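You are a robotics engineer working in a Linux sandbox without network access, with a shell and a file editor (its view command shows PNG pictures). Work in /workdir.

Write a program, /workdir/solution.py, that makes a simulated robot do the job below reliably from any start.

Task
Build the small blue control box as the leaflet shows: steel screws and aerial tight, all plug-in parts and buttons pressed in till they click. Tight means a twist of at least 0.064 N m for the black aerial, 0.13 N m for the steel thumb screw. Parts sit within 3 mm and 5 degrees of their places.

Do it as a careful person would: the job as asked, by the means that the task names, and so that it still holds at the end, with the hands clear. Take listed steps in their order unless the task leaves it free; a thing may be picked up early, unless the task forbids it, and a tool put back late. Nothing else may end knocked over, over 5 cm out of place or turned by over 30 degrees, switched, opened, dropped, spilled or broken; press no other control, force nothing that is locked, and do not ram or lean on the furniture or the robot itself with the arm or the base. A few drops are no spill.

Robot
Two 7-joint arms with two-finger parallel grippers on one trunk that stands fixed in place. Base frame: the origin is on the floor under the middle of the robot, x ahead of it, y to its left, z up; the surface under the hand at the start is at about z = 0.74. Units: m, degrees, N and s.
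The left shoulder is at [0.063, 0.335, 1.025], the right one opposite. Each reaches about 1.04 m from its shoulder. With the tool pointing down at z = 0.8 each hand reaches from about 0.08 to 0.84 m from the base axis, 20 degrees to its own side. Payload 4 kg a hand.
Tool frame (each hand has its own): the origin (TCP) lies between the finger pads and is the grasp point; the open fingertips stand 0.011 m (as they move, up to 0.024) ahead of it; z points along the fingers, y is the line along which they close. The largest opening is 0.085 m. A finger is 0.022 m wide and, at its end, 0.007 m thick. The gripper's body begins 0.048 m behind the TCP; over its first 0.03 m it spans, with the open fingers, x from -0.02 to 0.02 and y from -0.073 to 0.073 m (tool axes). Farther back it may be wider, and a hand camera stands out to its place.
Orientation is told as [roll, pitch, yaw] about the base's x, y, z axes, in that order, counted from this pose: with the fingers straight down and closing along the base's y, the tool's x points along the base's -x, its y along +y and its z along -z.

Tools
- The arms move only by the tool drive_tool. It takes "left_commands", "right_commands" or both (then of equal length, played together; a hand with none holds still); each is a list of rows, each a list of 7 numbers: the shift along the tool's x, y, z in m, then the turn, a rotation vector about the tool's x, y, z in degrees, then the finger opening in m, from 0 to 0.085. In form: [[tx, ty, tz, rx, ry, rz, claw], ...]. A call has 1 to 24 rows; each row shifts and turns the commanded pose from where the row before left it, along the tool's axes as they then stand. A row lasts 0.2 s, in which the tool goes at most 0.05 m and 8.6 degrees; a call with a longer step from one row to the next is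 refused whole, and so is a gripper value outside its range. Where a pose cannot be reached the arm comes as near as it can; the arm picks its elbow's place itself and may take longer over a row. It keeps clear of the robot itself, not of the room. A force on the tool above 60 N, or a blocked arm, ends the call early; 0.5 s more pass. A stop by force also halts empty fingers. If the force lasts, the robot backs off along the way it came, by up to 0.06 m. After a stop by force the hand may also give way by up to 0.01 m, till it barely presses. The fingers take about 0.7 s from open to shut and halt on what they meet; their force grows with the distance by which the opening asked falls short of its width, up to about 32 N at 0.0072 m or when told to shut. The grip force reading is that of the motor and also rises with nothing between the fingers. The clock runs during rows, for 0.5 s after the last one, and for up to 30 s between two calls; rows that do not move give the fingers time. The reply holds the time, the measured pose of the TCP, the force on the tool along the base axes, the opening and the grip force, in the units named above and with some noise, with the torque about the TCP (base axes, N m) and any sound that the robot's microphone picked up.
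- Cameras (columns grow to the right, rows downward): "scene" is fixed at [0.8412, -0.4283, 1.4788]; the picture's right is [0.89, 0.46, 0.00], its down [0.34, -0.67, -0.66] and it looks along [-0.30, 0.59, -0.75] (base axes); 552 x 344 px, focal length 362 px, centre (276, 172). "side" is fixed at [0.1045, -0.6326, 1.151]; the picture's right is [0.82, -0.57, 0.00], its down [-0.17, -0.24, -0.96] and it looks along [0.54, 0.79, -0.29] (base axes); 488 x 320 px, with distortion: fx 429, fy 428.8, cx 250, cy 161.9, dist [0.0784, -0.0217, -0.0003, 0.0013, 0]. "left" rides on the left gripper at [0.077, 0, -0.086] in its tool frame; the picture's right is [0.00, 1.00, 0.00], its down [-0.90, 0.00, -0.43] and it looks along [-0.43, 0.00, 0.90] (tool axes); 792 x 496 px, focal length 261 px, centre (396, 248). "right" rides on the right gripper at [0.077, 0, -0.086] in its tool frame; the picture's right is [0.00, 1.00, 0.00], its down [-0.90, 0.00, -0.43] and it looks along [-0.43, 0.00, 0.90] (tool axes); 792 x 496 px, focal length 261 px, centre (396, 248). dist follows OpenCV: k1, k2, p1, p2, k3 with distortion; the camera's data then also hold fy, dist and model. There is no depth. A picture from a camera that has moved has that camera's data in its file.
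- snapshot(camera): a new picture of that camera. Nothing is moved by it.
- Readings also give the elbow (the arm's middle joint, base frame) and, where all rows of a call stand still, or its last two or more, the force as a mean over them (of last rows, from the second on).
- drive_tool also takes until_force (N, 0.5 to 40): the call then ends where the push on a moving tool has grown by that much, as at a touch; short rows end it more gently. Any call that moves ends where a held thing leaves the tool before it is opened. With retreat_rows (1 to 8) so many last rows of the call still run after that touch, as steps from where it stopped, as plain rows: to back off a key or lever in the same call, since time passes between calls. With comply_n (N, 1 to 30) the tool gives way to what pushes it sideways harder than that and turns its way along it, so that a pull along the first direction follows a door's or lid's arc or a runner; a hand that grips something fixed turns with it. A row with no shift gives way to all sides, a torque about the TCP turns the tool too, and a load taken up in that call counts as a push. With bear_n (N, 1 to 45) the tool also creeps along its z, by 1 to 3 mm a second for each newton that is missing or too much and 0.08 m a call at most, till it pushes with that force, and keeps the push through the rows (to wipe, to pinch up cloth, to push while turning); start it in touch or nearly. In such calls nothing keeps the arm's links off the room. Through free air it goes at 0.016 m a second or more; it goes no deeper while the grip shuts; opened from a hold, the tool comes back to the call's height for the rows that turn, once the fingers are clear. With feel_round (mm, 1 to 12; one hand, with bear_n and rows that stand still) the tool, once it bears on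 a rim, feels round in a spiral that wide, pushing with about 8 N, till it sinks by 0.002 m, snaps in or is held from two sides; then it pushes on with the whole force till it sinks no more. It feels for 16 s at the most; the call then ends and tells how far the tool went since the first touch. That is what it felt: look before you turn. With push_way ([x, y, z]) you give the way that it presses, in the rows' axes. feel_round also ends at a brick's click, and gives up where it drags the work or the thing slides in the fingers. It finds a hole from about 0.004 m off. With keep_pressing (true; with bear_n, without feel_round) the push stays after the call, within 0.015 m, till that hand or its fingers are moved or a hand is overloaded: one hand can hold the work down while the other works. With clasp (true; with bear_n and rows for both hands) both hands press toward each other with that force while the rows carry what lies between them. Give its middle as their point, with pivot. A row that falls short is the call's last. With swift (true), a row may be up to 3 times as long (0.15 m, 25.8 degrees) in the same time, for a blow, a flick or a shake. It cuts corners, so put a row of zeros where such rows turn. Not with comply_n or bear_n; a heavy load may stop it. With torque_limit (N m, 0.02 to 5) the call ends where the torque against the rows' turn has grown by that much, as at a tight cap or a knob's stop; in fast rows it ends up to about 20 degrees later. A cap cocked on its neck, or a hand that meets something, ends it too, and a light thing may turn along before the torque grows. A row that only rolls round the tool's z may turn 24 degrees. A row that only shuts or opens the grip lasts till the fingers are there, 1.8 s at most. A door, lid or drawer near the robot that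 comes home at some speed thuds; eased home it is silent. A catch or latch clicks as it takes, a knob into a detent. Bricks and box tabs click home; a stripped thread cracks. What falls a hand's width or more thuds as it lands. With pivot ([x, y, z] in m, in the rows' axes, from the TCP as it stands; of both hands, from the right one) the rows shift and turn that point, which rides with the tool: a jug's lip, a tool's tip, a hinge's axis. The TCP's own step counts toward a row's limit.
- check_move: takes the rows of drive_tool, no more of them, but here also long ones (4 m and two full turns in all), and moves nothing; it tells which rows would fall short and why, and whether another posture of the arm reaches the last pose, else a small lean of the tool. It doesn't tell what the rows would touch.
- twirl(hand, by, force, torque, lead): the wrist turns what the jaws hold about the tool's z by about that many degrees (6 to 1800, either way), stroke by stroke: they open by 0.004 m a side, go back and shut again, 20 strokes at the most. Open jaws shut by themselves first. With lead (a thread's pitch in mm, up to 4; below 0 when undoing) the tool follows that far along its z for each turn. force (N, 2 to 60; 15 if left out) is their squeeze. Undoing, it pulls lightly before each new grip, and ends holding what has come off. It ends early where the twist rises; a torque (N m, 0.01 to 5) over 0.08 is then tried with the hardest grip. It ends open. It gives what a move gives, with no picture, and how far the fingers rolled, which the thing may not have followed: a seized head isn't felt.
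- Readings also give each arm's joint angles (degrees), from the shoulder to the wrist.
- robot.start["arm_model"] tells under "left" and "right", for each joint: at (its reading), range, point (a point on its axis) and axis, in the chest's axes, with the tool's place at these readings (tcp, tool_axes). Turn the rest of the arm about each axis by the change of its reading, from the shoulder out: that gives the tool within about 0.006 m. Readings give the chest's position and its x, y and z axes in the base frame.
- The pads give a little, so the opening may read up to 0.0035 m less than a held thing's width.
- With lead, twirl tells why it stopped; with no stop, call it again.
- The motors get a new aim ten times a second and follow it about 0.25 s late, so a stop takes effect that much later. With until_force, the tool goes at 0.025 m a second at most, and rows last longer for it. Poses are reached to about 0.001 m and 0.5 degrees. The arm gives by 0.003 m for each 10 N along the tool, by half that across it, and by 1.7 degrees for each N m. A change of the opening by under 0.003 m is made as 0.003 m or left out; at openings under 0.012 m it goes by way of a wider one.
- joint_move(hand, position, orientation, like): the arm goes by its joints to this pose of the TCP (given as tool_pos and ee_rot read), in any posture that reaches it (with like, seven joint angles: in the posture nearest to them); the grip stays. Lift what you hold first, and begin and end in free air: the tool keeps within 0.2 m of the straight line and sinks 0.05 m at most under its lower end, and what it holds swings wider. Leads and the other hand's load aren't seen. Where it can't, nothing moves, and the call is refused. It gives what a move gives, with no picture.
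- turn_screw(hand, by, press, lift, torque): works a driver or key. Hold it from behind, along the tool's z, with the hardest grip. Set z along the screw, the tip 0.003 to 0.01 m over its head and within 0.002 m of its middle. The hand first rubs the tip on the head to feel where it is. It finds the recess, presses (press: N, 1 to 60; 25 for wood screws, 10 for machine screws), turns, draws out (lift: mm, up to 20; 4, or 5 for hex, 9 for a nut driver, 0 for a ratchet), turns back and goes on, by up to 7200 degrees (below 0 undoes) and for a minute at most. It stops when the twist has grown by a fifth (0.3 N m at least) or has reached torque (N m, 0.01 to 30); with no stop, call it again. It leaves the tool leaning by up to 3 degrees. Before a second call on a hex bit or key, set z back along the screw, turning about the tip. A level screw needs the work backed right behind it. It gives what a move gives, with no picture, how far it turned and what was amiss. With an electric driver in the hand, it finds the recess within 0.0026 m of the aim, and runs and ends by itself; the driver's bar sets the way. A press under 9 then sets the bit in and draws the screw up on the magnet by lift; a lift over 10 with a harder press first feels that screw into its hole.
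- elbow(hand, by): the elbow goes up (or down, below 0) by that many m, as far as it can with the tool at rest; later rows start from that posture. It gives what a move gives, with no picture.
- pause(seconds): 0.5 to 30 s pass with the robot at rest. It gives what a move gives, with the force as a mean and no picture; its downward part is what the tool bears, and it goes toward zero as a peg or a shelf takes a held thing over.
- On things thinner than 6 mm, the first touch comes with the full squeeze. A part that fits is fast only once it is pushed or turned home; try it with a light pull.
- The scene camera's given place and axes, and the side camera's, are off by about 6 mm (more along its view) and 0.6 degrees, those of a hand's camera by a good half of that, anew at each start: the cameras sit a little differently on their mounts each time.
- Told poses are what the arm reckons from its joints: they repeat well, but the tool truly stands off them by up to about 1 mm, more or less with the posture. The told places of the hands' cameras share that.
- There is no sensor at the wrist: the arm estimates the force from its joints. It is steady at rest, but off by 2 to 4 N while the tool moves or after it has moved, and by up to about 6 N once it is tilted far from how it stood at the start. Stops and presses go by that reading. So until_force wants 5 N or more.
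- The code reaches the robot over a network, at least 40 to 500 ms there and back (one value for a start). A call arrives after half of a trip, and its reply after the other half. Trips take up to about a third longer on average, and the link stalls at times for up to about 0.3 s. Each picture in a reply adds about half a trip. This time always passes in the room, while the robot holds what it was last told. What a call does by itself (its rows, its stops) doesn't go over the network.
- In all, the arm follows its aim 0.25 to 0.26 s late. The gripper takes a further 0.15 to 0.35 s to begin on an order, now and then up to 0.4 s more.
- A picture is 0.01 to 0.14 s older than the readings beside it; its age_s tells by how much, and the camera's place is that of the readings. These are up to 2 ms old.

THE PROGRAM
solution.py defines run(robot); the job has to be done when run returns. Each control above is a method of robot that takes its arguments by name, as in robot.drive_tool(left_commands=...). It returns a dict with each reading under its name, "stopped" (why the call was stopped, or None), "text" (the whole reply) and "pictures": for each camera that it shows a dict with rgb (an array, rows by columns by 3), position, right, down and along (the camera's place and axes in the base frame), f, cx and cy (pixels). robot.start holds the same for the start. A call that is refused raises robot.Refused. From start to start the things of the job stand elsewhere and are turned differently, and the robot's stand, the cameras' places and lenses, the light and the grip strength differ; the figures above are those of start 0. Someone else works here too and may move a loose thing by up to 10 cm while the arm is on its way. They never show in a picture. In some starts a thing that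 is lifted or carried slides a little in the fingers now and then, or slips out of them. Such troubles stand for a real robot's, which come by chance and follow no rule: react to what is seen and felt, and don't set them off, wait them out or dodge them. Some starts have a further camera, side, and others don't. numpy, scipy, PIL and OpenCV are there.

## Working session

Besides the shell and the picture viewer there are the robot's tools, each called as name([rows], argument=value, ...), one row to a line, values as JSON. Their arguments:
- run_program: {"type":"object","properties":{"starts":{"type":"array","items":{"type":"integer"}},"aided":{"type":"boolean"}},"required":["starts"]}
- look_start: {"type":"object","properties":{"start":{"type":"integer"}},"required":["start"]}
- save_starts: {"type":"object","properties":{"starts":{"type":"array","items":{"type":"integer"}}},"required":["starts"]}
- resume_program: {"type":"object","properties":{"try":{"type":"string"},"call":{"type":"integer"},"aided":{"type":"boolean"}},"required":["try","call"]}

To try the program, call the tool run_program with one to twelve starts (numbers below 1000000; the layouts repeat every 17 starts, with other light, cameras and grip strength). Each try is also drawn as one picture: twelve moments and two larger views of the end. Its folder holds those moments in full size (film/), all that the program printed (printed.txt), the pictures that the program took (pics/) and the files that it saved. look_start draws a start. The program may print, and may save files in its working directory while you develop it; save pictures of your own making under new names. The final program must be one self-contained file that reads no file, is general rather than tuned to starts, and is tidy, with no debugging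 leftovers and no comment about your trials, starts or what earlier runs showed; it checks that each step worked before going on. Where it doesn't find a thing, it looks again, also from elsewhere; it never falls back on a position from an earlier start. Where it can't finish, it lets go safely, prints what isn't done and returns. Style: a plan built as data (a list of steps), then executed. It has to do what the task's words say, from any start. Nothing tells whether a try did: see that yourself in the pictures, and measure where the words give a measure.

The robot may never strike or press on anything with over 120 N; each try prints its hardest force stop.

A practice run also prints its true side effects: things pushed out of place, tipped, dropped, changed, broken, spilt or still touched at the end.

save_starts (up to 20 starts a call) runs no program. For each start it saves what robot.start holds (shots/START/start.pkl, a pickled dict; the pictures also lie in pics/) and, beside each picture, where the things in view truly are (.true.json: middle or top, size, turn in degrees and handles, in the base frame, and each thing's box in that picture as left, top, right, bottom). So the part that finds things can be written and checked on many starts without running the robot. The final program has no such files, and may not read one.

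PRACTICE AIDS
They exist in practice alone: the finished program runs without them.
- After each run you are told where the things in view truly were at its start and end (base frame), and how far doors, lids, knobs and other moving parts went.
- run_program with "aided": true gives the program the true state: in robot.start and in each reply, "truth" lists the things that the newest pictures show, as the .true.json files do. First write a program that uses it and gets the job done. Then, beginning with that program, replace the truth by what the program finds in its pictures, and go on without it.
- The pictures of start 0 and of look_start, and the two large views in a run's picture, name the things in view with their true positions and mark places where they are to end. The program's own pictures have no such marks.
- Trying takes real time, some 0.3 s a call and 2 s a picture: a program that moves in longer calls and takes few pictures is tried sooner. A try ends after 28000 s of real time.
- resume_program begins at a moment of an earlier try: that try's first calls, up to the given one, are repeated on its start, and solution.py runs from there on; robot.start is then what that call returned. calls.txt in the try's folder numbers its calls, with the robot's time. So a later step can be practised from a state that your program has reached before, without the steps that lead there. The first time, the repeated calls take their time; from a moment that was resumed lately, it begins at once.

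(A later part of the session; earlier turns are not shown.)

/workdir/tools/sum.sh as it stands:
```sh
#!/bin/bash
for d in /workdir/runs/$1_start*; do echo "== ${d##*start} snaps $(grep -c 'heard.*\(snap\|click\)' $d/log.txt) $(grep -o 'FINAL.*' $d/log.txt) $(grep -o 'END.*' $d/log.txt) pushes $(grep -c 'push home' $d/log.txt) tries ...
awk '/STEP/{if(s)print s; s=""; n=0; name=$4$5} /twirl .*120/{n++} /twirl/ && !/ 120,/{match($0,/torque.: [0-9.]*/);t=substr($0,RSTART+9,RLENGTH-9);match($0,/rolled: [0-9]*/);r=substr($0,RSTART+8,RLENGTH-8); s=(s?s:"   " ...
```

```bash
cd /workdir; ls; wc -l src/*.py; tools/sum.sh 042 | head -60
```

```text
__pycache__
data
lib.py
phys.py
pics
runs
shots
solution.py
src
start0
tools
view
   95 src/a_base.py
  185 src/b_shapes.py
   52 src/c_hand.py
  206 src/d_view.py
  147 src/e_fit.py
   93 src/e_tumble.py
   46 src/f_room.py
   90 src/g_parts.py
   68 src/k_kin.py
  118 src/l_arm.py
  224 src/m_bench.py
  191 src/n_plan.py
  329 src/p_job.py
   29 src/z_main.py
 1873 total
== 78 snaps 8 FINAL off: [] END real 2054 cpu 102 pushes 0 tries 13 refused 0 grip force 33
   firstscrew 18x 0.145/12! 0.19/1!;   secondscrew 18x 0.145/11! 0.19/2!;   aerial 9x 0.085/2! 0.11/2!;
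== 83 snaps 8 FINAL off: [] END real 2497 cpu 314 pushes 0 tries 13 refused 0 grip force 32
   firstscrew 18x 0.145/11! 0.19/1!;   secondscrew 18x 0.145/11! 0.19/2!;   aerial 9x 0.085/12! 0.11/17!;
== 84 snaps 2 FINAL off: ['lid(291.2 -38.0 1.0 0.0)', 'battery(1.7 1.0 -1.0 8.0)', 'mushroom(315.9 -62.0 0.0 0.0)', 'aerial(128.0 -37.0 0.0 0.0)', 'tile(155.3 -48.0 19.0 0.0)', 'green button(148.9 -52.0 0.0 0.0)', 'white button(158.1 -52.0 0.0 0.0)', 'black button(174.2 -52.0 0.0 0.0)', 'second screw(219.8 -38.0 0.0 0.0)', 'first screw(59.2 -38.0 0.0 0.0)'] END real 1588 cpu 342 pushes 10 tries 3 refused 0 grip force 39

== 85 snaps 8 FINAL off: [] END real 2340 cpu 260 pushes 0 tries 13 refused 0 grip force 23
   firstscrew 19x 0.145/11! 0.19/30;   secondscrew 18x 0.145/12! 0.19/1!;   aerial 9x 0.085/12! 0.11/18!;
== 86 snaps 8 FINAL off: [] END real 1909 cpu 122 pushes 0 tries 13 refused 0 grip force 43
   firstscrew 19x 0.145/11! 0.19/2!;   secondscrew 18x 0.145/12! 0.19/2!;   aerial 9x 0.085/2! 0.11/2!;
== 87 snaps 8 FINAL off: [] END real 1899 cpu 102 pushes 0 tries 13 refused 0 grip force 42
   firstscrew 19x 0.145/1! 0.19/2!;   secondscrew 18x 0.145/11! 0.19/2!;   aerial 9x 0.085/2! 0.11/2!;
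== 88 snaps 8 FINAL off: [] END real 2015 cpu 135 pushes 0 tries 13 refused 0 grip force 28
   firstscrew 19x 0.145/12! 0.19/2!;   secondscrew 18x 0.145/17! 0.19/1!;   aerial 9x 0.085/2! 0.11/2!;
== 89 snaps 8 FINAL off: [] END real 2483 cpu 284 pushes 0 tries 13 refused 11 grip force 43
   firstscrew 18x 0.145/11! 1x 0.19/1!;   secondscrew 18x 0.145/11! 0.19/2!;   aerial 9x 0.085/2! 0.11/2!;
== 90 snaps 8 FINAL off: [] END real 2034 cpu 166 pushes 0 tries 13 refused 0 grip force 42
   firstscrew 19x 0.145/2! 0.19/2!;   secondscrew 18x 0.145/12! 0.19/2!;   aerial 9x 0.085/2! 0.11/2!;
== 91 snaps 8 FINAL off: [] END real 1809 cpu 77 pushes 0 tries 13 refused 0 grip force 32
   firstscrew 19x 0.145/12! 0.19/1!;   secondscrew 18x 0.145/11! 0.19/2!;   aerial 9x 0.085/2! 0.11/2!;
== 92 snaps 8 FINAL off: ['card ?'] END real 2115 cpu 114 pushes 0 tries 13 refused 0 grip force 24
   firstscrew 18x 0.145/22! 0.19/30;   secondscrew 19x 0.145/12! 0.19/2!;   aerial 9x 0.085/2! 0.11/12!;
== 93 snaps 8 FINAL off: [] END real 1877 cpu 83 pushes 0 tries 13 refused 0 grip force 26
   firstscrew 18x 0.145/11! 0.19/2!;   secondscrew 19x 0.145/28! 0.19/2!;   aerial 9x 0.085/2! 0.11/2!;
```

```bash
cd /workdir; cat src/n_plan.py
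```

```text
# ---------------------------------------------------------------- choosing grips and places

HOVER = 60.0
SPARE = 10.0
STEEPEST = 58.0
STROKE = 120
DROP = 5.0


@dataclass
class Move:
    """An arm holds a thing with its tool at the grasp, a pose in the thing's frame, and takes it to the target."""
    arm: Arm
    thing: Thing
    grip: Grip
    grasp: np.ndarray
    wrist: float
    cost: float
    target: np.ndarray = None

    @property
    def opening(self):
        return self.grip.width + SPARE

    @property
    def hover(self):
        """A height from which the fingers are clear of the thing."""
        tips = place(self.thing.pose @ self.grasp, fingertip(self.grip.width) * Z)
        return max(HOVER, self.thing.points[:, 2].max() - tips[2] + 20)

    @property
    def plain(self):
        return self.grasp[2, 2] < -0.999


def cheapest(moves):
    return min(filter(None, moves), key=lambda move: move.cost, default=None)


def workable(tools):
    """Whether the hand comes from above, with its fingers about level with each other."""
    return (angle(tools[..., :3, 2], -Z) < STEEPEST) & (np.abs(tools[..., 2, 1]) < 0.6)


def plain_grasps(thing):
    """Grips, grasps and their costs, along the thing's axes and with the middle of the pads."""
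    for rank, grip in enumerate(thing.grips):
        for way in grip.ways:
            yield grip, shift(grip.centre) @ way @ DOWN @ shift(0, 0, grip.depth - fingertip(grip.width)), 2 * rank


def leaning_grasps(thing, ends):
    """The same at any lean and to either side, with the deepest bite that keeps the tips off the ground at both ends."""
    tips = np.array(list(product(np.arange(-16, 16.1, 1), [0], np.arange(-16, 12.1, 1))))
    floors = [max(TABLE, Body(thing.shape, end).points[:, 2].min() - DROP) for end in ends]
    for (rank, grip), lean in product(enumerate(thing.grips), range(-180, 180, 10)):
        faces = grip.centre + grip.extent * np.array(list(product(np.linspace(-1, 1, 7), repeat=3)))
        for hand in [shift(grip.centre) @ way @ DOWN @ turn(Y, lean) for way in grip.ways]:
            if workable(ends @ hand).all():
                x, _, z = (tips[:, None] - np.unique(place(inverse(hand), faces).round(1) * [1, 0, 1], axis=0)).transpose(2, 0, 1)
                bites = np.minimum(11 - np.abs(x), z).max(1).clip(0.1, 7)
                costs = 16 / bites - 2 + np.hypot(tips[:, 0], tips[:, 2] - grip.depth) / 10
                heights = np.array([place(tool, tips)[:, 2] - 11 * abs(tool[2, 0]) - floor
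                                    for tool, floor in zip(ends @ hand, floors)]).T
                for k in {np.argmin(costs + 99 * (np.any(heights < margins, 1) | (tips[:, 0] * side < 7 * abs(side))))
                          for margins in product((2, 7, 12, 17), repeat=2) for side in (-1, 0, 1)}:
                    grasp = hand @ shift(tips[k] - fingertip(grip.width) * Z)
                    if bites[k] > 2.4 and all(off_table(tool, grip.width + SPARE) for tool in ends @ grasp):
                        yield grip, grasp, 2 * rank + costs[k]


def lying(thing, stance):
    """The thing in this stance on the table, its middle over the origin. If it topples it is let go a little higher."""
    body = Body(thing.shape, stance)
    return shift(-body.middle[:2], TABLE + DROP * (stance[2, 2] < 0.5) - body.points[:, 2].min()) @ stance


class Planner:
    """Finds the ways to take hold of a thing and to put it somewhere."""

    def __init__(self, bench, thing):
        self.bench, self.thing = bench, thing
        self.cloud = bench.cloud(thing)
        self.known = {}

    def room_for(self, tool, gap):
        """The hand's clearance on its way down to this pose; none if its fingers would shut on something else, too."""
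        key = tool.round(3).tobytes(), gap
            least = ROOMY
            for height, opening in [(0, gap), (15, gap), (35, gap), (HOVER, OPEN)]:
                if least > 0:
                    least = min(least, self.bench.clearance(drawn_back(tool, height), opening, self.cloud))
            self.known[key] = least if least < 0 or self.bench.clearance(tool, gap - SPARE, self.cloud) > -1.5 else 0

    def rate(self, arm, tools, gaps, wrist):
        """The cost of working at each tool pose, infinite where it cannot be done, and the wrist's angle there."""
        costs, wrists = np.full((2, len(tools)), np.inf)
        tilts = angle(tools[:, :3, 2], -Z)
        chosen = np.flatnonzero(workable(tools))
        if len(chosen):
            postures, reached = self.bench.postures(arm, np.vstack([tools[chosen], raised(tools[chosen], HOVER + 20)]))
            for k, posture, both in zip(chosen, postures, reached.reshape(2, -1).all(0)):
                room = self.room_for(tools[k], gaps[k]) if both else 0
                if room > 0.6:
                    wrists[k] = posture[6]
                    strain = abs(posture[6] - wrist) / 90 + abs(posture[6]) / 180 + 30 / posture[3]
                    costs[k] = 12 / room + strain + (tilts[k] / 20) ** 2 + 15 * abs(tools[k, 2, 1])
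        return costs * self.bench.whim(len(costs)), wrists

    def picks(self, source, target=None):
        """The moves that take hold of the thing at the source, the cheapest first; for a target, leaning ones too."""
        own = Body(self.thing.shape, np.eye(4)).points
        grasps = plain_grasps(self.thing) if target is None else leaning_grasps(self.thing, np.array([source, target]))
        options = [(grip, grasp, cost) for grip, grasp, cost in grasps
                   if Body(fingers(round(grip.width + SPARE)), grasp).gap_to(own).min() > 1]
        tools = np.reshape([source @ grasp for _, grasp, _ in options], (-1, 4, 4))
        moves = []
        for arm in self.bench.arms.values():
            costs, wrists = self.rate(arm, tools, [grip.width + SPARE for grip, _, _ in options], 0)
            moves += [Move(arm, self.thing, grip, grasp, wrist, cost + extra)
                      for (grip, grasp, cost), extra, wrist in zip(options, costs, wrists) if extra < np.inf]
        return sorted(moves, key=lambda move: move.cost)

    def from_above(self, roll=0):
        """The best way straight down to the thing where it is, with room to roll on clockwise by so much."""
        moves = []
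        for move in self.picks(self.thing.pose):
            tools = self.thing.pose @ move.grasp @ np.array(turns(Z, *range(0, roll + 1, 15)))
            moves.append((self.rate(move.arm, tools, [move.opening] * len(tools), 0)[0].max(), move))
        cost, move = min(moves, key=first, default=(np.inf, None))
        if cost < np.inf:
            return move
        raise NoWay(f'no hand can come down on the {self.thing.name}')

    def best(self, picks, targets):
        """The cheapest of the first few ways from one of the picks to one of the targets, or None."""
        moves = []
        for move in picks:
            costs, _ = self.rate(move.arm, np.array(targets) @ move.grasp, [move.opening] * len(targets), move.wrist)
            if costs.min() < np.inf:
                moves.append(replace(move, cost=move.cost + costs.min(), target=targets[costs.argmin()]))
            if len(moves) == 12:
                break
        return cheapest(moves)

    def to_seat(self, source, plain=False):
        """The move from the source pose straight to the thing's seat, or None."""
        seats = self.bench.seats_of(self.thing)
        move = self.best(self.picks(source), seats)
        if plain or move and move.cost < 14:
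            return move
        return self.best(self.picks(source, seats[0]), seats) or move

    def can_right(self, pose):
        """Whether a hand could stand the thing up once it has been dropped from this pose, landing a little askew."""
        body = Body(self.thing.shape, pose)
        return all(self.picks(body.nudged(np.r_[-DROP * Z, yaw * Z]).pose, lying(self.thing, UPRIGHT)) for yaw in (-8, 8))

    def free_poses(self, stance, spare, centre):
        """The bare spots of the table, from the centre outward, each with the poses in which the thing has room there."""
        taken = footprint(self.bench.standing(self.thing)) | ~self.bench.room.ours
        taken |= footprint([self.thing]) & (place(inverse(self.thing.pose), GRID)[..., 2] < -5)
        taken[cells_of(self.bench.room.clutter)] = True
        elbow_room = CELL * ndimage.distance_transform_edt(np.pad(~taken, 1))[1:-1, 1:-1]
        poses = ANY_YAW @ lying(self.thing, stance)
        outlines = np.array([place(pose, self.thing.shape.edge_points) for pose in poses])
        spots = GRID[::3, ::3, :2][elbow_room[::3, ::3] > spare]
        for spot in spots[np.argsort(np.linalg.norm(spots - centre, axis=1))]:
            yield spot, shift(spot, 0) @ poses[on_grid(elbow_room, outlines[..., :2] + spot).min(1) > spare]

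    def onto_table(self, picks, stance, spare, centre=HUB, suits=lambda pose: True):
        """A move from one of the picks to a free spot that suits, or None."""
        picks, tried = [move for move in picks if workable(stance @ move.grasp)], []
        for spot, poses in self.free_poses(stance, spare, centre) if picks else ():
            targets = list(filter(suits, poses)) if all(np.linalg.norm(spot - other) > 50 for other in tried) else []
            if targets:
                move = self.best(picks, targets)
                if move or len(tried) == 6:
                    return move
                tried.append(spot)
        return None

    def to_table(self, stance, *where, **options):
        """A move that takes the thing from where it is to a free spot, or None."""
        source = self.thing.pose
        return (self.onto_table(self.picks(source), stance, *where, **options)
                or self.onto_table(self.picks(source, lying(self.thing, stance)), stance, *where, **options))
```

```bash
cd /workdir; cat src/p_job.py src/z_main.py
```

```text
# ---------------------------------------------------------------- handling

SEEN, GLIMPSED = 0.35, 0.17
GLARE = 0.5
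WIDE = (9, 6, 4, 2.5, 2, 1.5)
NUDGES = [0 * X, 0 * X, *1.3 * Drum.spokes(0, 1, 6)[[0, 3, 1, 4, 2, 5]]]


class Handler(Bench):
    """Takes things and puts them down, checking each action by sight and touch."""

    def __init__(self, robot):
        super().__init__(robot)
        self.move = None

    def measure(self, thing, view, load=None):
        """Fit the thing to a close view. It has to be about where it was taken to be, or swung round its load."""
        away = unit((thing.middle - view.eye) * (X + Y))
        guesses = [thing.nudged(np.r_[step * away, 0, 0, 0]) for step in (0, -4, 4)]
        for swing in turns(Z, -15, -10, -5, 5) if load else ():
            guesses.append(Body(thing.shape, shift(load.middle) @ swing @ shift(-load.middle) @ thing.pose))
        score, body = best_of(guesses, [view], self.standing(thing) + [load] * bool(load), LEVEL, WIDE, GLARE)
        if score < SEEN:
            raise Lost(f'the {thing.name} is not where it was')
        self.note(thing, body.pose)

    def reach_for(self, move):
        """Measure the thing from above and bring the open fingers down round it."""
        arm, thing, hover = move.arm, move.thing, move.hover
        view = self.look_from(arm, drawn_back(thing.pose @ move.grasp, hover))
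        self.measure(thing, view)
        if thing.shape is TILE:
            readings = [likeness(body, [view]) for body in quarter_turns(thing)]
            if readings[0] < max(readings) - 0.03:
                raise Lost('the marker points another way')
        tool = thing.pose @ move.grasp
        arm.set_opening(move.opening)
        arm.drive(drawn_back(tool, hover), rest=1)
        if arm.lower(tool, pace=5, force=8) > 2:
            raise Lost(f'the fingers met something beside the {thing.name}')
        arm.load, self.move = inverse(move.grasp), move

    def take(self, move):
        """Grip the thing, measure it in the fingers while it still rests at a known height, and lift it."""
        arm, thing, width = move.arm, move.thing, move.grip.width
        self.reach_for(move)
        arm.set_opening(0)
        if not arm.grips(width):
            arm.set_opening(max(arm.gap, width) + SPARE)
            raise Lost(f'the fingers did not close on the {thing.name}')
        arm.held, arm.width, thing.handled = thing, width, True
        view = arm.look()
        gripped = fit(Body(thing.shape, view.hand.pose @ arm.load), [view], self.standing(), LEVEL / 10, (4, 2.5, 2, 1.5))
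        arm.load = inverse(view.hand.pose) @ gripped.pose
        arm.rise(HOVER)

    def regard_load(self, view):
        """Measure how far the held thing has slid down, or a large one swivelled. Returns its body, if it is seen."""
        arm = self.move.arm
        pose = view.hand.pose @ arm.load
        guesses = [Body(arm.held.shape, raised(pose, -slide)) for slide in (0, 3, 6, 10)]
        swivel = np.array([0.3, 0.3, 0, 0, 0, 3]) * (arm.held.shape.size > LARGE)
        score, load = best_of(guesses, [view], [], np.r_[3 * Z, 0, 0, 0] + swivel, leniency=GLARE)
        if score < GLIMPSED:
            return None
        if load.pose[2, 3] < pose[2, 3] - 1.2 or abs(heading(load.pose @ inverse(pose))) > 0.6:
            arm.load = inverse(view.hand.pose) @ load.pose
        return load

    def let_go(self, pose):
        """Leave the thing between the fingers at this pose and draw back."""
        move = self.move
        move.arm.held, move.thing.pose = None, pose
        move.arm.set_opening(move.opening)
        move.arm.drive(drawn_back(move.arm.goal, move.hover), pace=15)

    def put(self, target):
        """Set the held thing down on the table. Tells how much too high it touched."""
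        arm = self.move.arm
        self.regard_load(self.look_from(arm, raised(target @ self.move.grasp, HOVER)))
        tool = target @ inverse(arm.load)
        if not arm.lower(raised(tool, 8), pace=5, force=8):
            arm.lower(raised(tool, -1.5), pace=1, force=6)
        height = arm.pose[2, 3] - tool[2, 3]
        if height > 28:
            raise Lost('the spot on the table is not free')
        self.let_go(target)
        return height

    def set_aside(self):
        """Put down what is held: upright if that can be done, else on its side, else where it came from."""
        move = replace(self.move, wrist=self.move.arm.reading('joint angles')[6])
        planner = Planner(self, move.thing)
        way = planner.onto_table([move], UPRIGHT, 25) or cheapest(planner.onto_table([move], pose, 45) for pose in TOPPLED)
        self.put(way.target if way else move.thing.pose)

    def fetch(self, part):
        """Take the part so that it can go to its seat; by way of the table if it has to be turned or handed on."""
        for _ in range(5):
            if part.pose is None:
                raise Lost(f'the {part.name} is not to be seen')
            planner = Planner(self, part)
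            move = planner.to_seat(part.pose)
            if move:
                return self.take(move)
            move = (planner.to_table(UPRIGHT, 20, suits=lambda pose: planner.to_seat(pose, plain=True))
                    or cheapest(planner.to_table(stance, 45, suits=planner.can_right) for stance in TOPPLED)
                    or planner.to_table(turn(rotation(part.pose)), 45))
            if not move:
                break
            self.take(move)
            self.put(move.target)
            part.last = move.target
            self.hunt(part)
        raise NoWay(f'no hand can bring the {part.name} to its seat')

    def back_off(self):
        """Lift any hand that is down among the things, and empty it."""
        for arm in self.arms.values():
            arm.rise(max(0, TABLE + 125 - arm.goal[2, 3]))
            if arm.held:
                self.set_aside()


# ---------------------------------------------------------------- building

class Builder(Handler):
    """Fits the parts, and checks each by touch, sound and sight."""

    def regard_host(self, part, view, body):
        """Measure the part's host if the body leaves enough of it in sight. Tells whether it does."""
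        host = self.kit[part.seat.host]
        in_sight = view.sees(host.points, [body]).mean() > 0.3
        if in_sight:
            self.measure(host, view, body)
        return in_sight

    def regard(self, part):
        """Measure the held part and its host in one picture. Tells whether both were in sight."""
        view = self.move.arm.look()
        load = self.regard_load(view)
        if not load:
            raise Trouble(f'the {part.name} has shifted in the fingers')
        return self.regard_host(part, view, load)

    def bring(self, part):
        """Hold the part over its seat, with both measured. Returns which way round it goes in."""
        self.fetch(part)
        arm, tool = self.move.arm, raised(self.move.target @ self.move.grasp, HOVER)
        way = inverse(self.seat_of(part)) @ self.move.target
        for back in (110, 60, 0) if part.shape.size > LARGE else (0, 60, 110):
            with suppress(NoWay):
                self.travel(arm, shift(-back * unit(tool[:3, 0] * (X + Y))) @ tool)
                if self.regard(part):
                    break
        self.travel(arm, raised(self.seat_of(part) @ way, HOVER) @ inverse(arm.load))
        return way

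    def try_seat(self, part, way, nudge, force):
        """Lower the part into its seat, nudged aside, and press with the force. Tells how high it stays."""
        arm, rim = self.move.arm, part.seat.rim
        arm.drive(raised(self.seat_of(part) @ way, rim + 8) @ inverse(arm.load), pace=8)
        self.regard(part)
        tool = shift(nudge) @ self.seat_of(part) @ way @ inverse(arm.load)
        arm.drive(raised(tool, rim + 4), pace=4, rest=1)
        arm.lower(raised(tool, -1.5), pace=1, force=6)
        if force and not self.clicks:
            arm.press(force)
        return arm.pose[2, 3] - tool[2, 3]

    def insert(self, part, force=0):
        """Leave the part in its seat, with a force till it clicks. If it stays high, where it sinks deepest."""
        way, heights = self.bring(part), []
        self.clicks.clear()
        for nudge in NUDGES:
            heights.append(self.try_seat(part, way, nudge, force))
            entered = heights[-1] < (part.seat.rim + part.seat.meets) / 2
            if self.clicks and force or entered and not (force and len(heights) < 3):
                break
        else:
            self.try_seat(part, way, NUDGES[np.argmin(heights)], force)
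        self.let_go(raised(self.seat_of(part) @ way, 0 if self.clicks and force else part.seat.meets))

    def sits(self, part, pose, proud=0.0):
        """Whether the pose is that of the part in its seat, or proud of it by no more than so much."""
        if pose is None:
            return False
        offset = inverse(self.nearest_seat(part, pose)) @ pose
        aside = place(offset, part.shape.middle) - part.shape.middle
        return (np.linalg.norm(rotation(offset)[:3 - part.shape.round]) < (8 if proud else 4.5)
                and np.linalg.norm(aside[:2]) < 2 + part.shape.size / 50 and -3 < aside[2] < proud + 1.8)

    def note_fitted(self, part):
        part.pose, part.fitted = self.nearest_seat(part, part.pose), True

    def confirm(self, part):
        """Look whether the part sits in its seat; in doubt, from all round."""
        view = self.look_from(self.move.arm, self.move.arm.goal)
        self.regard_host(part, view, part)
        part.pose = self.nearest_seat(part, part.pose)
        score, body = best_of([part], [view], self.standing(part), np.array([0.5, 0.5, 3, 1, 1, 1]), leniency=GLARE)
        if score < 0.5 or not self.sits(part, body.pose):
            part.last = part.pose
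            self.hunt(part)
            if not self.sits(part, part.pose):
                raise Trouble(f'the {part.name} does not sit in its place')
        self.note_fitted(part)

    def push_home(self, part):
        """Press on the part's top with the tips of the shut fingers."""
        move = Planner(self, part).from_above()
        arm = move.arm
        self.measure(part, self.look_from(arm, raised(part.pose @ move.grasp, HOVER)))
        top = place(part.pose, part.shape.high * Z)
        tool = hand_pose(*top[:2], top[2] + fingertip(0), heading(arm.goal @ DOWN))
        arm.set_opening(0)
        arm.lower(raised(tool, 12), pace=5, force=8)
        arm.lower(raised(tool, -1), pace=1, force=6)
        arm.press(32)
        arm.rise(45)

    def follow(self, part, view, proud):
        """Turning drags the part between the fingers, and with it all that is built. Note where to."""
        host, seat, hand = self.kit[part.seat.host], raised(self.seat_of(part), proud), view.hand.pose
        spots = [(hand[:3, 3] + step * hand[:3, 0] - seat[:3, 3]) * (X + Y) for step in range(-8, 9, 4)]
        score, body = best_of([Body(part.shape, shift(spot) @ seat) for spot in spots], [view], [], leniency=GLARE)
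        if score > SEEN:
            self.note(host, shift(body.pose[:3, 3] - seat[:3, 3]) @ host.pose)
        part.pose = self.seat_of(part)

    def can_work_at(self, pose):
        """Whether, with the box at this pose, an upright hand can reach each seat and turn freely over the threads."""
        move = pose @ inverse(self.kit['box'].pose)
        for part in self.kit.values():
            if part.seat:
                spot = (move @ self.seat_of(part))[:3, 3]
                tools = [hand_pose(*spot[:2], spot[2] + z, yaw) for z in (30, 120) for yaw in (180, 90)]
                sweep = spot + (105 if part.shape in (SCREW, AERIAL) else 60) * Drum.spokes(1, 1, 16) + 105 * Z
                if self.room.gap_to(sweep).min() < 3 or not any(
                        self.postures(arm, tools)[1].all() for arm in self.arms.values()):
                    return False
        return True

    # The steps of the plan.

    def set_out(self, box):
        if box.pose is None:
            raise Lost('the box is not to be seen')
        askew = np.abs(box.points - Body(BOX, shift(0, 0, TABLE)).points)[:, 2].max() > 2.5
        if askew or not self.can_work_at(box.pose):
            move = Planner(self, box).to_table(UPRIGHT, 14, box.middle[:2], lambda pose: self.can_work_at(shift(8 * X) @ pose))
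            if not move:
                raise NoWay('the box cannot be brought within reach')
            self.take(move)
            if self.put(move.target) > 2.5:
                raise Trouble('the box came down on something')
            self.measure(box, self.look_from(move.arm, move.arm.goal))
        box.fitted = True

    def lay_in(self, part):
        if self.sits(part, part.pose):
            self.note_fitted(part)
            return
        if self.failures and not self.kit['board'].fitted:
            self.set_out(self.kit['box'])
        self.insert(part)
        self.confirm(part)

    def snap_in(self, part, force):
        if not self.sits(part, part.pose, part.seat.meets):
            self.insert(part, force)
        if not self.clicks:
            self.push_home(part)
        if not self.clicks:
            if part.fallen:
                part.pose = turned(part, HALF_TURNS)[1].pose
            raise Trouble(f'the {part.name} does not click')
        self.note_fitted(part)

    def screw_in(self, part, tight, firm):
        if not self.sits(part, part.pose, part.seat.meets):
            self.insert(part)
        self.reach_for(Planner(self, part).from_above(STROKE))
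        arm, start, part.pose = self.move.arm, part.pose @ self.move.grasp, self.seat_of(part)
        start[2, 3] = (part.pose @ self.move.grasp)[2, 3] + 1.5

        def stroke(degrees, torque):
            arm.drive(start, pace=3)
            stopped = arm.twirl(degrees, torque)
            self.follow(part, arm.look(), 0 if stopped else part.seat.meets / 2)
            start[:2, 3] = part.pose[:2, 3]
            return stopped

        done = any(stroke(STROKE, 0.045) and stroke(50, tight) for _ in range(30))
        if done:
            stroke(30, firm)
        self.let_go(part.pose)
        if not done:
            raise Trouble(f'the {part.name} did not come tight')
        self.confirm(part)

    def carry_out(self, action, name, *efforts):
        """Try a step until it works, looking everything over after each failure. Tells whether it did."""
        part = self.kit[name]
        self.clicks.clear()
        for self.failures in range(12):
            try:
                if self.failures or not self.room:
                    self.back_off()
                    self.survey()
                if self.failures > 1 or self.failures and (part.handled or part.pose is None):
                    self.hunt(part)
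                    self.room.note_clutter(self.views, self.standing())
                action(self, part, *efforts)
                return True
            except Trouble as trouble:
                print(f'{name}: {trouble}')
        return False

    def withdraw(self):
        """Empty the hands and take them clear."""
        for _ in range(3):
            with suppress(Trouble):
                self.back_off()
                for side, arm in self.arms.items():
                    self.travel(arm, PARKS[side])
                return


# ---------------------------------------------------------------- the job

PLAN = [
    (Builder.set_out, 'box'),
    (Builder.lay_in, 'board'),
    (Builder.snap_in, 'relay', 22),
    (Builder.snap_in, 'card', 16),
    (Builder.snap_in, 'battery', 20),
    (Builder.lay_in, 'lid'),
    (Builder.screw_in, 'first screw', 0.145, 0.19),
    (Builder.screw_in, 'second screw', 0.145, 0.19),
    (Builder.snap_in, 'tile', 24),
    (Builder.snap_in, 'green button', 16),
    (Builder.snap_in, 'white button', 16),
    (Builder.snap_in, 'black button', 16),
    (Builder.snap_in, 'mushroom', 16),
    (Builder.screw_in, 'aerial', 0.085, 0.11),
]


def run(robot):
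    builder = Builder(robot)
    for index, step in enumerate(PLAN):
        if not builder.carry_out(*step):
            print('Not done:', ', '.join(step[1] for step in PLAN[index:]))
            break
    builder.withdraw()
```

```bash
cd /workdir; cat src/a_base.py src/c_hand.py src/l_arm.py src/m_bench.py
```

```text
"""Build the blue control box as its leaflet shows.

Lengths are millimetres and angles degrees; poses are 4 x 4 matrices in the base frame.
Things are found and measured by matching small solid models to the hand cameras' pictures.
"""
import re
from contextlib import suppress
from dataclasses import dataclass, replace
from functools import lru_cache
from itertools import product
from operator import itemgetter

import cv2
import numpy as np
from scipy import ndimage
from scipy.spatial.transform import Rotation


class Trouble(Exception):
    """An action did not come out as it should."""


class Lost(Trouble):
    """A thing is no longer where it was taken to be."""


class NoWay(Trouble):
    """An arm cannot get to where it is needed."""


# ---------------------------------------------------------------- poses

TABLE = 740.0
X, Y, Z = np.eye(3)
DOWN = np.diag([-1.0, 1.0, -1.0, 1.0])


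def shift(*offset):
    pose = np.eye(4)
    pose[:3, 3] = np.hstack(offset)
    return pose


def turn(axis, degrees=1.0):
    pose = np.eye(4)
    pose[:3, :3] = cv2.Rodrigues(np.radians(np.multiply(axis, float(degrees))))[0]
    return pose


def twist(six):
    """The pose made by three shifts and a rotation vector."""
    return shift(six[:3]) @ turn(six[3:])


def raised(pose, height):
    return shift(0, 0, height) @ pose


def drawn_back(tool, length):
    """The tool moved upward, but not along the line on which its fingers close."""
    return shift(length * unit(Z - tool[2, 1] * tool[:3, 1])) @ tool


def inverse(pose):
    return np.linalg.inv(pose)


def place(pose, points):
    return points @ pose[:3, :3].T + pose[:3, 3]


def unit(vectors):
    return vectors / (np.linalg.norm(vectors, axis=-1, keepdims=True) + 1e-9)


def angle(a, b):
    return np.degrees(np.arccos(np.clip(unit(a) @ unit(b), -1, 1)))


def rotation(pose):
    return Rotation.from_matrix(pose[:3, :3]).as_rotvec(degrees=True)


def heading(pose):
    return np.degrees(np.arctan2(pose[1, 0], pose[0, 0]))


def distance(a, b):
    return np.linalg.norm(a[:3, 3] - b[:3, 3])


def hand_pose(x, y, z, yaw, lean=0.0):
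    """Fingers down at this yaw, leaning about the line along which they close."""
    return shift(x, y, z) @ turn(Z, yaw) @ DOWN @ turn(Y, lean)

OPEN = 85.0
WRIST = Shape(14, Drum(0, 0, -350, -130, 47, 'any'), Drum(0, 0, -130, -76, 40, 'any'),
              Brick(65, 0, -115, -72, 70, 50, 'any'), Brick(10, 0, -200, -115, 140, 90, 'any'))


def fingertip(gap):
    """How far the fingertips stand ahead of the grasp point."""
    return np.sqrt(57.15 ** 2 - (gap / 2 - 5.5) ** 2) - 33.04


@lru_cache(maxsize=None)
def fingers(gap):
    tip, pad, knuckle = fingertip(gap), gap / 2, 63 + 11 * np.sqrt(gap / OPEN)
    flare = np.interp([0.12, 0.5], [0, 1], [pad + 32, knuckle])
    links = [(tip, tip - 18, pad, pad + 7, 22), (tip - 18, tip - 39, pad, pad + 13.5, 22),
             (tip - 39, -48, min(pad, 26), pad + 15, 40), (tip - 44, tip - 56, pad, flare[0], 26),
             (tip - 56, tip - 72, pad, flare[1], 26), (tip - 72, -97, 30, knuckle, 26)]
    pieces = [Brick(0, side * (inner + outer) / 2, back, front, breadth, outer - inner, 'any')
              for side in (-1, 1) for front, back, inner, outer, breadth in links]
    return Shape(7, *pieces, Brick(0, 0, -78, -48, 40, 90, 'any'))


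def off_table(tool, gap):
    return all(place(tool, shape.edge_points)[:, 2].min() > TABLE + 1.5 for shape in (fingers(round(gap)), WRIST))


@dataclass(eq=False)
class Body:
    """A shape somewhere in the room."""
    shape: Shape
    pose: np.ndarray = None

    @property
    def middle(self):
        return place(self.pose, self.shape.middle)

    @property
    def points(self):
        return place(self.pose, np.vstack([self.shape.edge_points, self.shape.skin]))

    def nudged(self, step):
        """The body after a twist about its middle."""
        return Body(self.shape, shift(self.middle) @ twist(step) @ shift(-self.middle) @ self.pose)

    def gap_to(self, points):
        return self.shape.gap_to(place(inverse(self.pose), points))

    def hides(self, points, eye):
        back = inverse(self.pose)
        return self.shape.hides(place(back, points), place(back, eye), skin=-1.0)




class Arm:
    """One arm with its hand and camera. It keeps track of the pose it was sent to and of what it holds."""

    def __init__(self, robot, side, clicks):
        self.robot, self.side, self.reply, self.clicks = robot, side, robot.start, clicks
        self.chain = Chain(robot.start, side)
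        self.mount = calibrate(robot.start['pictures'][side])
        self.goal, self.opening = self.pose, OPEN
        self.held, self.load, self.width = None, None, 0.0

    def reading(self, name):
        return np.array(self.reply[f'{self.side}_{name}'])

    @property
    def pose(self):
        pose = shift(1000 * self.reading('tool_pos'))
        pose[:3, :3] = Rotation.from_euler('xyz', self.reading('ee_rot'), degrees=True).as_matrix()
        return pose @ DOWN

    @property
    def gap(self):
        return 1000 * self.reading('finger_gap')

    def call(self, control, **arguments):
        try:
            self.reply = getattr(self.robot, control)(**arguments)
        except self.robot.Refused as refusal:
            raise NoWay(f'the {self.side} arm refused a move: {refusal}') from None
        if self.reply['stopped'] or 'out of reach' in self.reply['text']:
            self.goal = self.pose
        text = self.reply['text']
        self.clicks += re.findall('^heard.*(snap|click)', text, re.MULTILINE)
        if self.held and (not self.grips(self.width) or 'left the tool' in text):
            self.take_loss()
        return text

    def grips(self, width):
        return width - min(4, width / 2) < self.gap < width + 2.5

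    def take_loss(self):
        """The load has slid. It is gone, unless the fingers have caught it by a thinner part."""
        thing, self.held = self.held, None
        self.call('pause', seconds=1.5)
        if self.gap > 1.5:
            self.held, self.width = thing, float(self.gap)
            raise Trouble(f'the {thing.name} slid far in the fingers')
        body = Body(thing.shape, self.pose @ self.load)
        thing.pose, thing.last, thing.fallen = None, raised(body.pose, TABLE - body.points[:, 2].min()), True
        raise Lost(f'the {thing.name} slipped out of the fingers')

    def rows(self, rows, **options):
        commands = [[*map(float, row), self.opening / 1000] for row in rows]
        return self.call('drive_tool', **{self.side + '_commands': commands}, **options)

    def drive(self, goal, pace=30.0, rest=0, **options):
        """Go straight to the goal, so many millimetres a row, and stand for some rows. Tells whether it got there."""
        change = inverse(self.goal) @ goal
        spin = rotation(change)
        count = int(np.clip(np.ceil(max(distance(self.goal, goal) / pace, np.linalg.norm(spin) / 6)), 1, 24 - rest))
        rows = [np.r_[change[:3, 3] @ turn(spin, k / count)[:3, :3] / 1000, spin] / count for k in range(count)]
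        self.goal = goal
        self.rows(rows + [np.zeros(6)] * rest, **options)
        return self.goal is goal

    def rise(self, height):
        self.drive(raised(self.goal, height), pace=15)

    def lower(self, goal, pace, force):
        """Go down to the goal or to a touch that is felt twice. Tells the height that is left."""
        left = np.inf
        while not self.drive(goal, pace, until_force=force):
            before, left = left, self.pose[2, 3] - goal[2, 3]
            if before - left < 1.5:
                return left
        return 0.0

    def swing(self, goal, posture):
        """Go to the goal by the joints."""
        orientation = Rotation.from_matrix((goal @ DOWN)[:3, :3]).as_euler('xyz', degrees=True)
        self.goal = goal
        try:
            self.call('joint_move', hand=self.side, position=(goal[:3, 3] / 1000).tolist(),
                      orientation=orientation.tolist(), like=posture.tolist())
        finally:
            if distance(self.pose, goal) > 10:
                self.goal = self.pose
        if self.goal is not goal:
            raise Trouble(f'the {self.side} arm was stopped on its way')

    def set_opening(self, opening):
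        self.opening = min(opening, OPEN)
        self.rows([np.zeros(6)])

    def press(self, force):
        """Bear down with this force. A click may come as it eases."""
        self.rows([np.zeros(6)] * 5, bear_n=force, push_way=(-Z @ self.goal[:3, :3]).tolist())
        self.goal = self.pose
        if not self.clicks:
            self.drive(raised(self.goal, 0.5), rest=2)

    def twirl(self, degrees, torque):
        """Turn what is between the fingers clockwise. Tells whether the twist rose to the torque."""
        text = self.call('twirl', hand=self.side, by=degrees, force=15, torque=torque, lead=0.3)
        self.goal, self.opening = self.pose, float(self.gap)
        if self.gap < 5:
            raise Lost('there is nothing between the fingers to turn')
        return 'rose to the torque' in text

    def look(self):
        self.call('pause', seconds=0.5)
        picture = self.robot.snapshot(camera=self.side)['pictures'][self.side]
        tool = shift(self.pose[:3, 3])
        axes = Rotation.from_matrix(np.transpose([picture['right'], picture['down'], picture['along']]))
        tool[:3, :3] = axes.as_matrix() @ MOUNT[:3, :3].T
        gap = self.width if self.held else self.gap
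        return View(picture, tool @ self.mount, Body(fingers(round(float(gap))), tool))


# ---------------------------------------------------------------- knowing the bench and moving over it

PARKS = {'left': hand_pose(250, 290, 1000, 180), 'right': hand_pose(280, -380, 1000, 180)}
LANE = [(400, 0), (490, 20), (600, 20), (710, 20)]
STATIONS = [(side, hand_pose(x, y, 920, 180, lean))
            for side, y, way in [('left', 310, 1), ('left', 110, -1), ('right', -120, 1)] for x, lean in LANE[::way]]
SIDESTEPS = [(0, 0, 0), (-30, -70, -10), (25, -35, 20)]
HUB = np.array([450.0, 60.0])
ROOMY = 18.0
LARGE = 80.0
ARMS_APART = 150.0
SURE, LIKELY = 0.28, 0.2


class Bench:
    """Where everything is, how to find it again, and how to move among it."""

    def __init__(self, robot):
        self.clicks = []
        self.arms = {side: Arm(robot, side, self.clicks) for side in ('left', 'right')}
        self.parked = {arm: arm.chain.skeleton(arm.chain.solve([PARKS[side]])[0])[0] for side, arm in self.arms.items()}
        self.kit = new_kit()
        self.room, self.views, self.surveys, self.failures = None, [], 0, 0

    @property
    def table(self):
        return ~self.room.beyond if self.room else np.ones(GRID.shape[:2], bool)

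    def whim(self, count):
        """Factors on the costs of the choices, so that what failed twice is not tried again the same way."""
        return 1 + max(0, self.failures - 1) * np.random.default_rng(self.failures).random(count)

    def standing(self, *but):
        """The things whose place is known and that no hand holds."""
        left_out = [*but, *[arm.held for arm in self.arms.values()]]
        return [thing for thing in self.kit.values() if thing.pose is not None and thing not in left_out]

    def seat_of(self, part):
        host = self.kit[part.seat.host]
        return (host.pose if host.fitted or not host.seat else self.seat_of(host)) @ shift(part.seat.at)

    def seats_of(self, part):
        return [self.seat_of(part) @ way for way in part.seat.ways]

    def nearest_seat(self, part, pose):
        return min(self.seats_of(part), key=lambda seat: np.linalg.norm(rotation(inverse(seat) @ pose)))

    def cloud(self, *but):
        """Points of all that stands about; a missing thing may still be where it was."""
        missing = [Body(thing.shape, thing.last) for thing in self.kit.values() if thing.pose is None and thing.last is not None]
        return np.vstack([self.room.clutter] + [body.points for body in self.standing(*but) + missing])

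    def clearance(self, tool, gap, cloud, load=None):
        """How far the hand at this pose, and a load in it, keep from the room and the cloud; ROOMY at most."""
        if not off_table(tool, gap):
            return -1.0
        least = ROOMY
        for body in [Body(fingers(round(gap)), tool), Body(WRIST, tool)] + ([load] if load else []):
            hull = place(body.pose, body.shape.edge_points)
            near = cloud[np.all((cloud > hull.min(0) - ROOMY) & (cloud < hull.max(0) + ROOMY), 1)]
            least = min(least, self.room.gap_to(hull).min(), body.gap_to(near).min(initial=ROOMY))
        return least

    def postures(self, arm, tools):
        """The arm's postures for the tool poses, and which of them it can take while the other arm is parked."""
        postures, reached = arm.chain.solve(tools)
        parked, = [points for other, points in self.parked.items() if other is not arm]
        gaps = np.linalg.norm(arm.chain.skeleton(postures)[:, :, None] - parked, axis=-1)
        return postures, reached & (gaps.min((1, 2)) > ARMS_APART)

    def path_is_clear(self, arm, postures):
        legs = [np.linspace(a, b, 2 + int(np.abs(b - a).max() / 2)) for a, b in zip(postures, postures[1:])]
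        tools, joints, _ = arm.chain.forward(np.vstack(legs))
        cloud = self.cloud()

        def clearance(tool):
            load = arm.held and Body(arm.held.shape, tool @ arm.load)
            return self.clearance(tool, max(arm.gap, arm.width * bool(arm.held)), cloud, load)

        margin = min(clearance(tools[0]), clearance(tools[-1])) - 2
        leftmost = np.max(joints[:, 3:6, 1] + [65, 45, 45], 1)
        return leftmost.max() < max(self.room.wall, leftmost[0] + 1) and all(clearance(tool) >= margin for tool in tools)

    def travel(self, arm, goal):
        """Bring the hand to the goal along the lowest clear way, with the other arm out of it."""
        for other in self.arms.values():
            if other is not arm and goal is not PARKS[arm.side] and other.goal is not PARKS[other.side]:
                self.travel(other, PARKS[other.side])
        ways = sorted(product((0, 100, 125, 150, 180, 220), (0, 0.15, 0.4, 0.8)), key=lambda way: way[0] + 300 * way[1])
        for height, pull in ways:
            detours = [shift(pull * (HUB - end[:2, 3]), max(0, TABLE + height - end[2, 3])) for end in (arm.goal, goal)]
            poses = [detour @ end for detour, end in zip(detours, (arm.goal, goal)) if detour[:3, 3].any()] + [goal]
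            postures, reached = self.postures(arm, poses)
            if reached.all() and (not self.room or self.path_is_clear(arm, [arm.reading('joint angles'), *postures])):
                with suppress(NoWay):
                    for pose, posture in zip(poses, postures):
                        arm.swing(pose, posture)
                    return
        raise NoWay(f'the {arm.side} arm has no clear way')

    def look_from(self, arm, station):
        if station is not arm.goal:
            self.travel(arm, station)
        if not arm.held and arm.opening < OPEN:
            arm.set_opening(OPEN)
        return arm.look()

    def views_round(self, spot):
        """Close views of a spot from four sides, or as near to that as the room and the arms allow."""
        arms = sorted(self.arms.values(), key=lambda arm: np.linalg.norm(arm.chain.shoulder - spot))
        cloud, views = self.cloud(), []
        under = np.vstack([self.shell.points] * self.shell.fitted + [np.r_[spot[:2], TABLE + 35]])
        spot = np.r_[spot[:2], under[np.linalg.norm(under[:, :2] - spot[:2], axis=1) < 30, 2].max() + 10]
        for yaw in (90, 180, 270, 0):
            for inward, arm, tilt, away, more in product((0, 50, 100), arms, (0, 15, 30), (75, 110), (0, 30, -30)):
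                outward = turn(unit(np.cross(spot - arm.chain.shoulder, Z)), tilt)
                station = shift(inward * unit(HUB - spot[:2]), 0) @ shift(spot) @ outward @ hand_pose(0, 0, away, yaw + more)
                if self.clearance(station, OPEN, cloud) > 12 and self.postures(arm, [station])[1][0]:
                    with suppress(NoWay):
                        views.append(self.look_from(arm, station))
                        break
        return views

    def stances(self, thing):
        """The ways in which the thing may be standing, and where."""
        ours = self.room.ours if self.room else self.table
        if thing.fitted:
            return [(shift(0, 0, TABLE + (thing.seat.at[2] if thing.seat else 0)), LEVEL, ours)]
        free = ours & ~footprint([other for other in self.standing(thing) if other.name != 'rest'])
        stances = [(shift(0, 0, TABLE), LEVEL, free)]
        if thing.perch:
            support, height = self.kit[thing.perch[0]], thing.perch[1]
            if support.name == 'rest':
                stances += [(shift(0, 0, TABLE + height), LEVEL, free), (shift(0, 0, TABLE + height / 2), LOOSE, free)]
            elif support.pose is not None:
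                stances.append((shift(0, 0, TABLE + height), LEVEL, footprint([support])))
        return stances

    def spot(self, thing, others):
        """Search the survey for the thing standing upright, and note its pose if it is there."""
        score, body = search(thing.shape, self.stances(thing), self.views, others, self.table)
        if score >= (0.28 if thing.shape.size > LARGE else 0.45):
            self.note(thing, body.pose)

    def note(self, thing, pose):
        """Note the thing's pose; what has been built moves as one."""
        for other in self.standing(thing) if thing.fitted else ():
            if other.fitted:
                other.pose = pose @ inverse(thing.pose) @ other.pose
        thing.pose = pose

    @property
    def shell(self):
        """The outermost large part of what has been built."""
        return self.kit['lid' if self.kit['lid'].fitted else 'box']

    def survey(self):
        """Look the table over, each time from other places, and find the room and every thing."""
        aside = shift(SIDESTEPS[self.surveys % len(SIDESTEPS)])
        self.surveys += 1
        self.views = []
        for side, station in STATIONS:
            with suppress(NoWay):
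                self.views.append(self.look_from(self.arms[side], aside @ station))
        self.take_stock()

    def take_stock(self):
        loose = [thing for thing in self.kit.values() if not thing.fitted]
        for thing in loose:
            thing.last, thing.pose = thing.last if thing.pose is None else thing.pose, None
        if self.shell.fitted:
            self.spot(self.shell, [])
        for thing in [thing for thing in loose if thing.shape.size > 50]:
            self.spot(thing, self.standing())
        self.room = self.room or Room(self.views, self.standing())
        for thing in [thing for thing in loose if thing.pose is None]:
            self.spot(thing, self.standing())
        self.room.note_clutter(self.views, self.standing())

    def leads(self, thing, others):
        """Places worth a close look: where the thing was last, then where the survey shows something like it."""
        if thing.last is not None:
            yield Body(thing.shape, thing.last).middle
        planes = {view: view.strange(others) for view in self.views}
        inner = ndimage.binary_erosion(self.room.ours, iterations=8)
        spots, matches = [sightings(thing.shape, planes, cells, self.table) for cells in (inner, self.table & ~inner)], []
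        for spot in [*spots[0][:12], *spots[1][:6]]:
            views = best_views(Body(thing.shape, shift(spot - thing.shape.middle)), self.views, others)
            if views:
                bodies = [fit(body, views, others, LOOSE)
                          for body in tumble(thing.shape, spot, {view: planes[view] for view in views})]
                matches.append(max([(evidence(body, views, others) - self.room.doubt(body), body.middle)
                                    for body in bodies], key=first))
        merits = [score for score, _ in matches] / self.whim(len(matches))
        yield from [matches[k][1] for k in np.argsort(-merits)[:3]]

    def find_near(self, thing, lead):
        """The evidence and body of the best match, in any attitude, in close views round the lead."""
        views = self.views_round(lead)
        if not views:
            return 0.0, None
        if self.shell.fitted and thing not in (self.shell, self.kit['lid']) and self.shell.gap_to(lead[None]) < 60:
            self.note(self.shell, fit(self.shell, views, self.standing(self.shell)).pose)
        others = self.standing(thing)
        planes = {view: view.strange(others) for view in views}
        spots = sightings(thing.shape, planes, np.linalg.norm((GRID - lead)[..., :2], axis=-1) < 70, self.table)
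        before = Body(thing.shape, shift(lead) if thing.last is None else thing.last)
        guesses = [tumble(thing.shape, spot, planes) for spot in spots[:3]] + [[before]]
        matches = [best_attitude(bodies, views, others, before.pose[:3, 2]) for bodies in guesses]
        return max([(score - self.room.doubt(body), body) for score, body in matches], key=first)

    def hunt(self, thing):
        """Find the thing however it lies."""
        matches = []
        for lead in self.leads(thing, self.standing(thing)):
            matches.append(self.find_near(thing, lead))
            if matches[-1][0] > SURE:
                break
        score, body = max(matches, key=first, default=(0.0, None))
        thing.pose = body.pose if score > LIKELY - 0.012 * self.failures else None
        if thing.pose is None:
            raise Lost(f'the {thing.name} is not to be seen')
```

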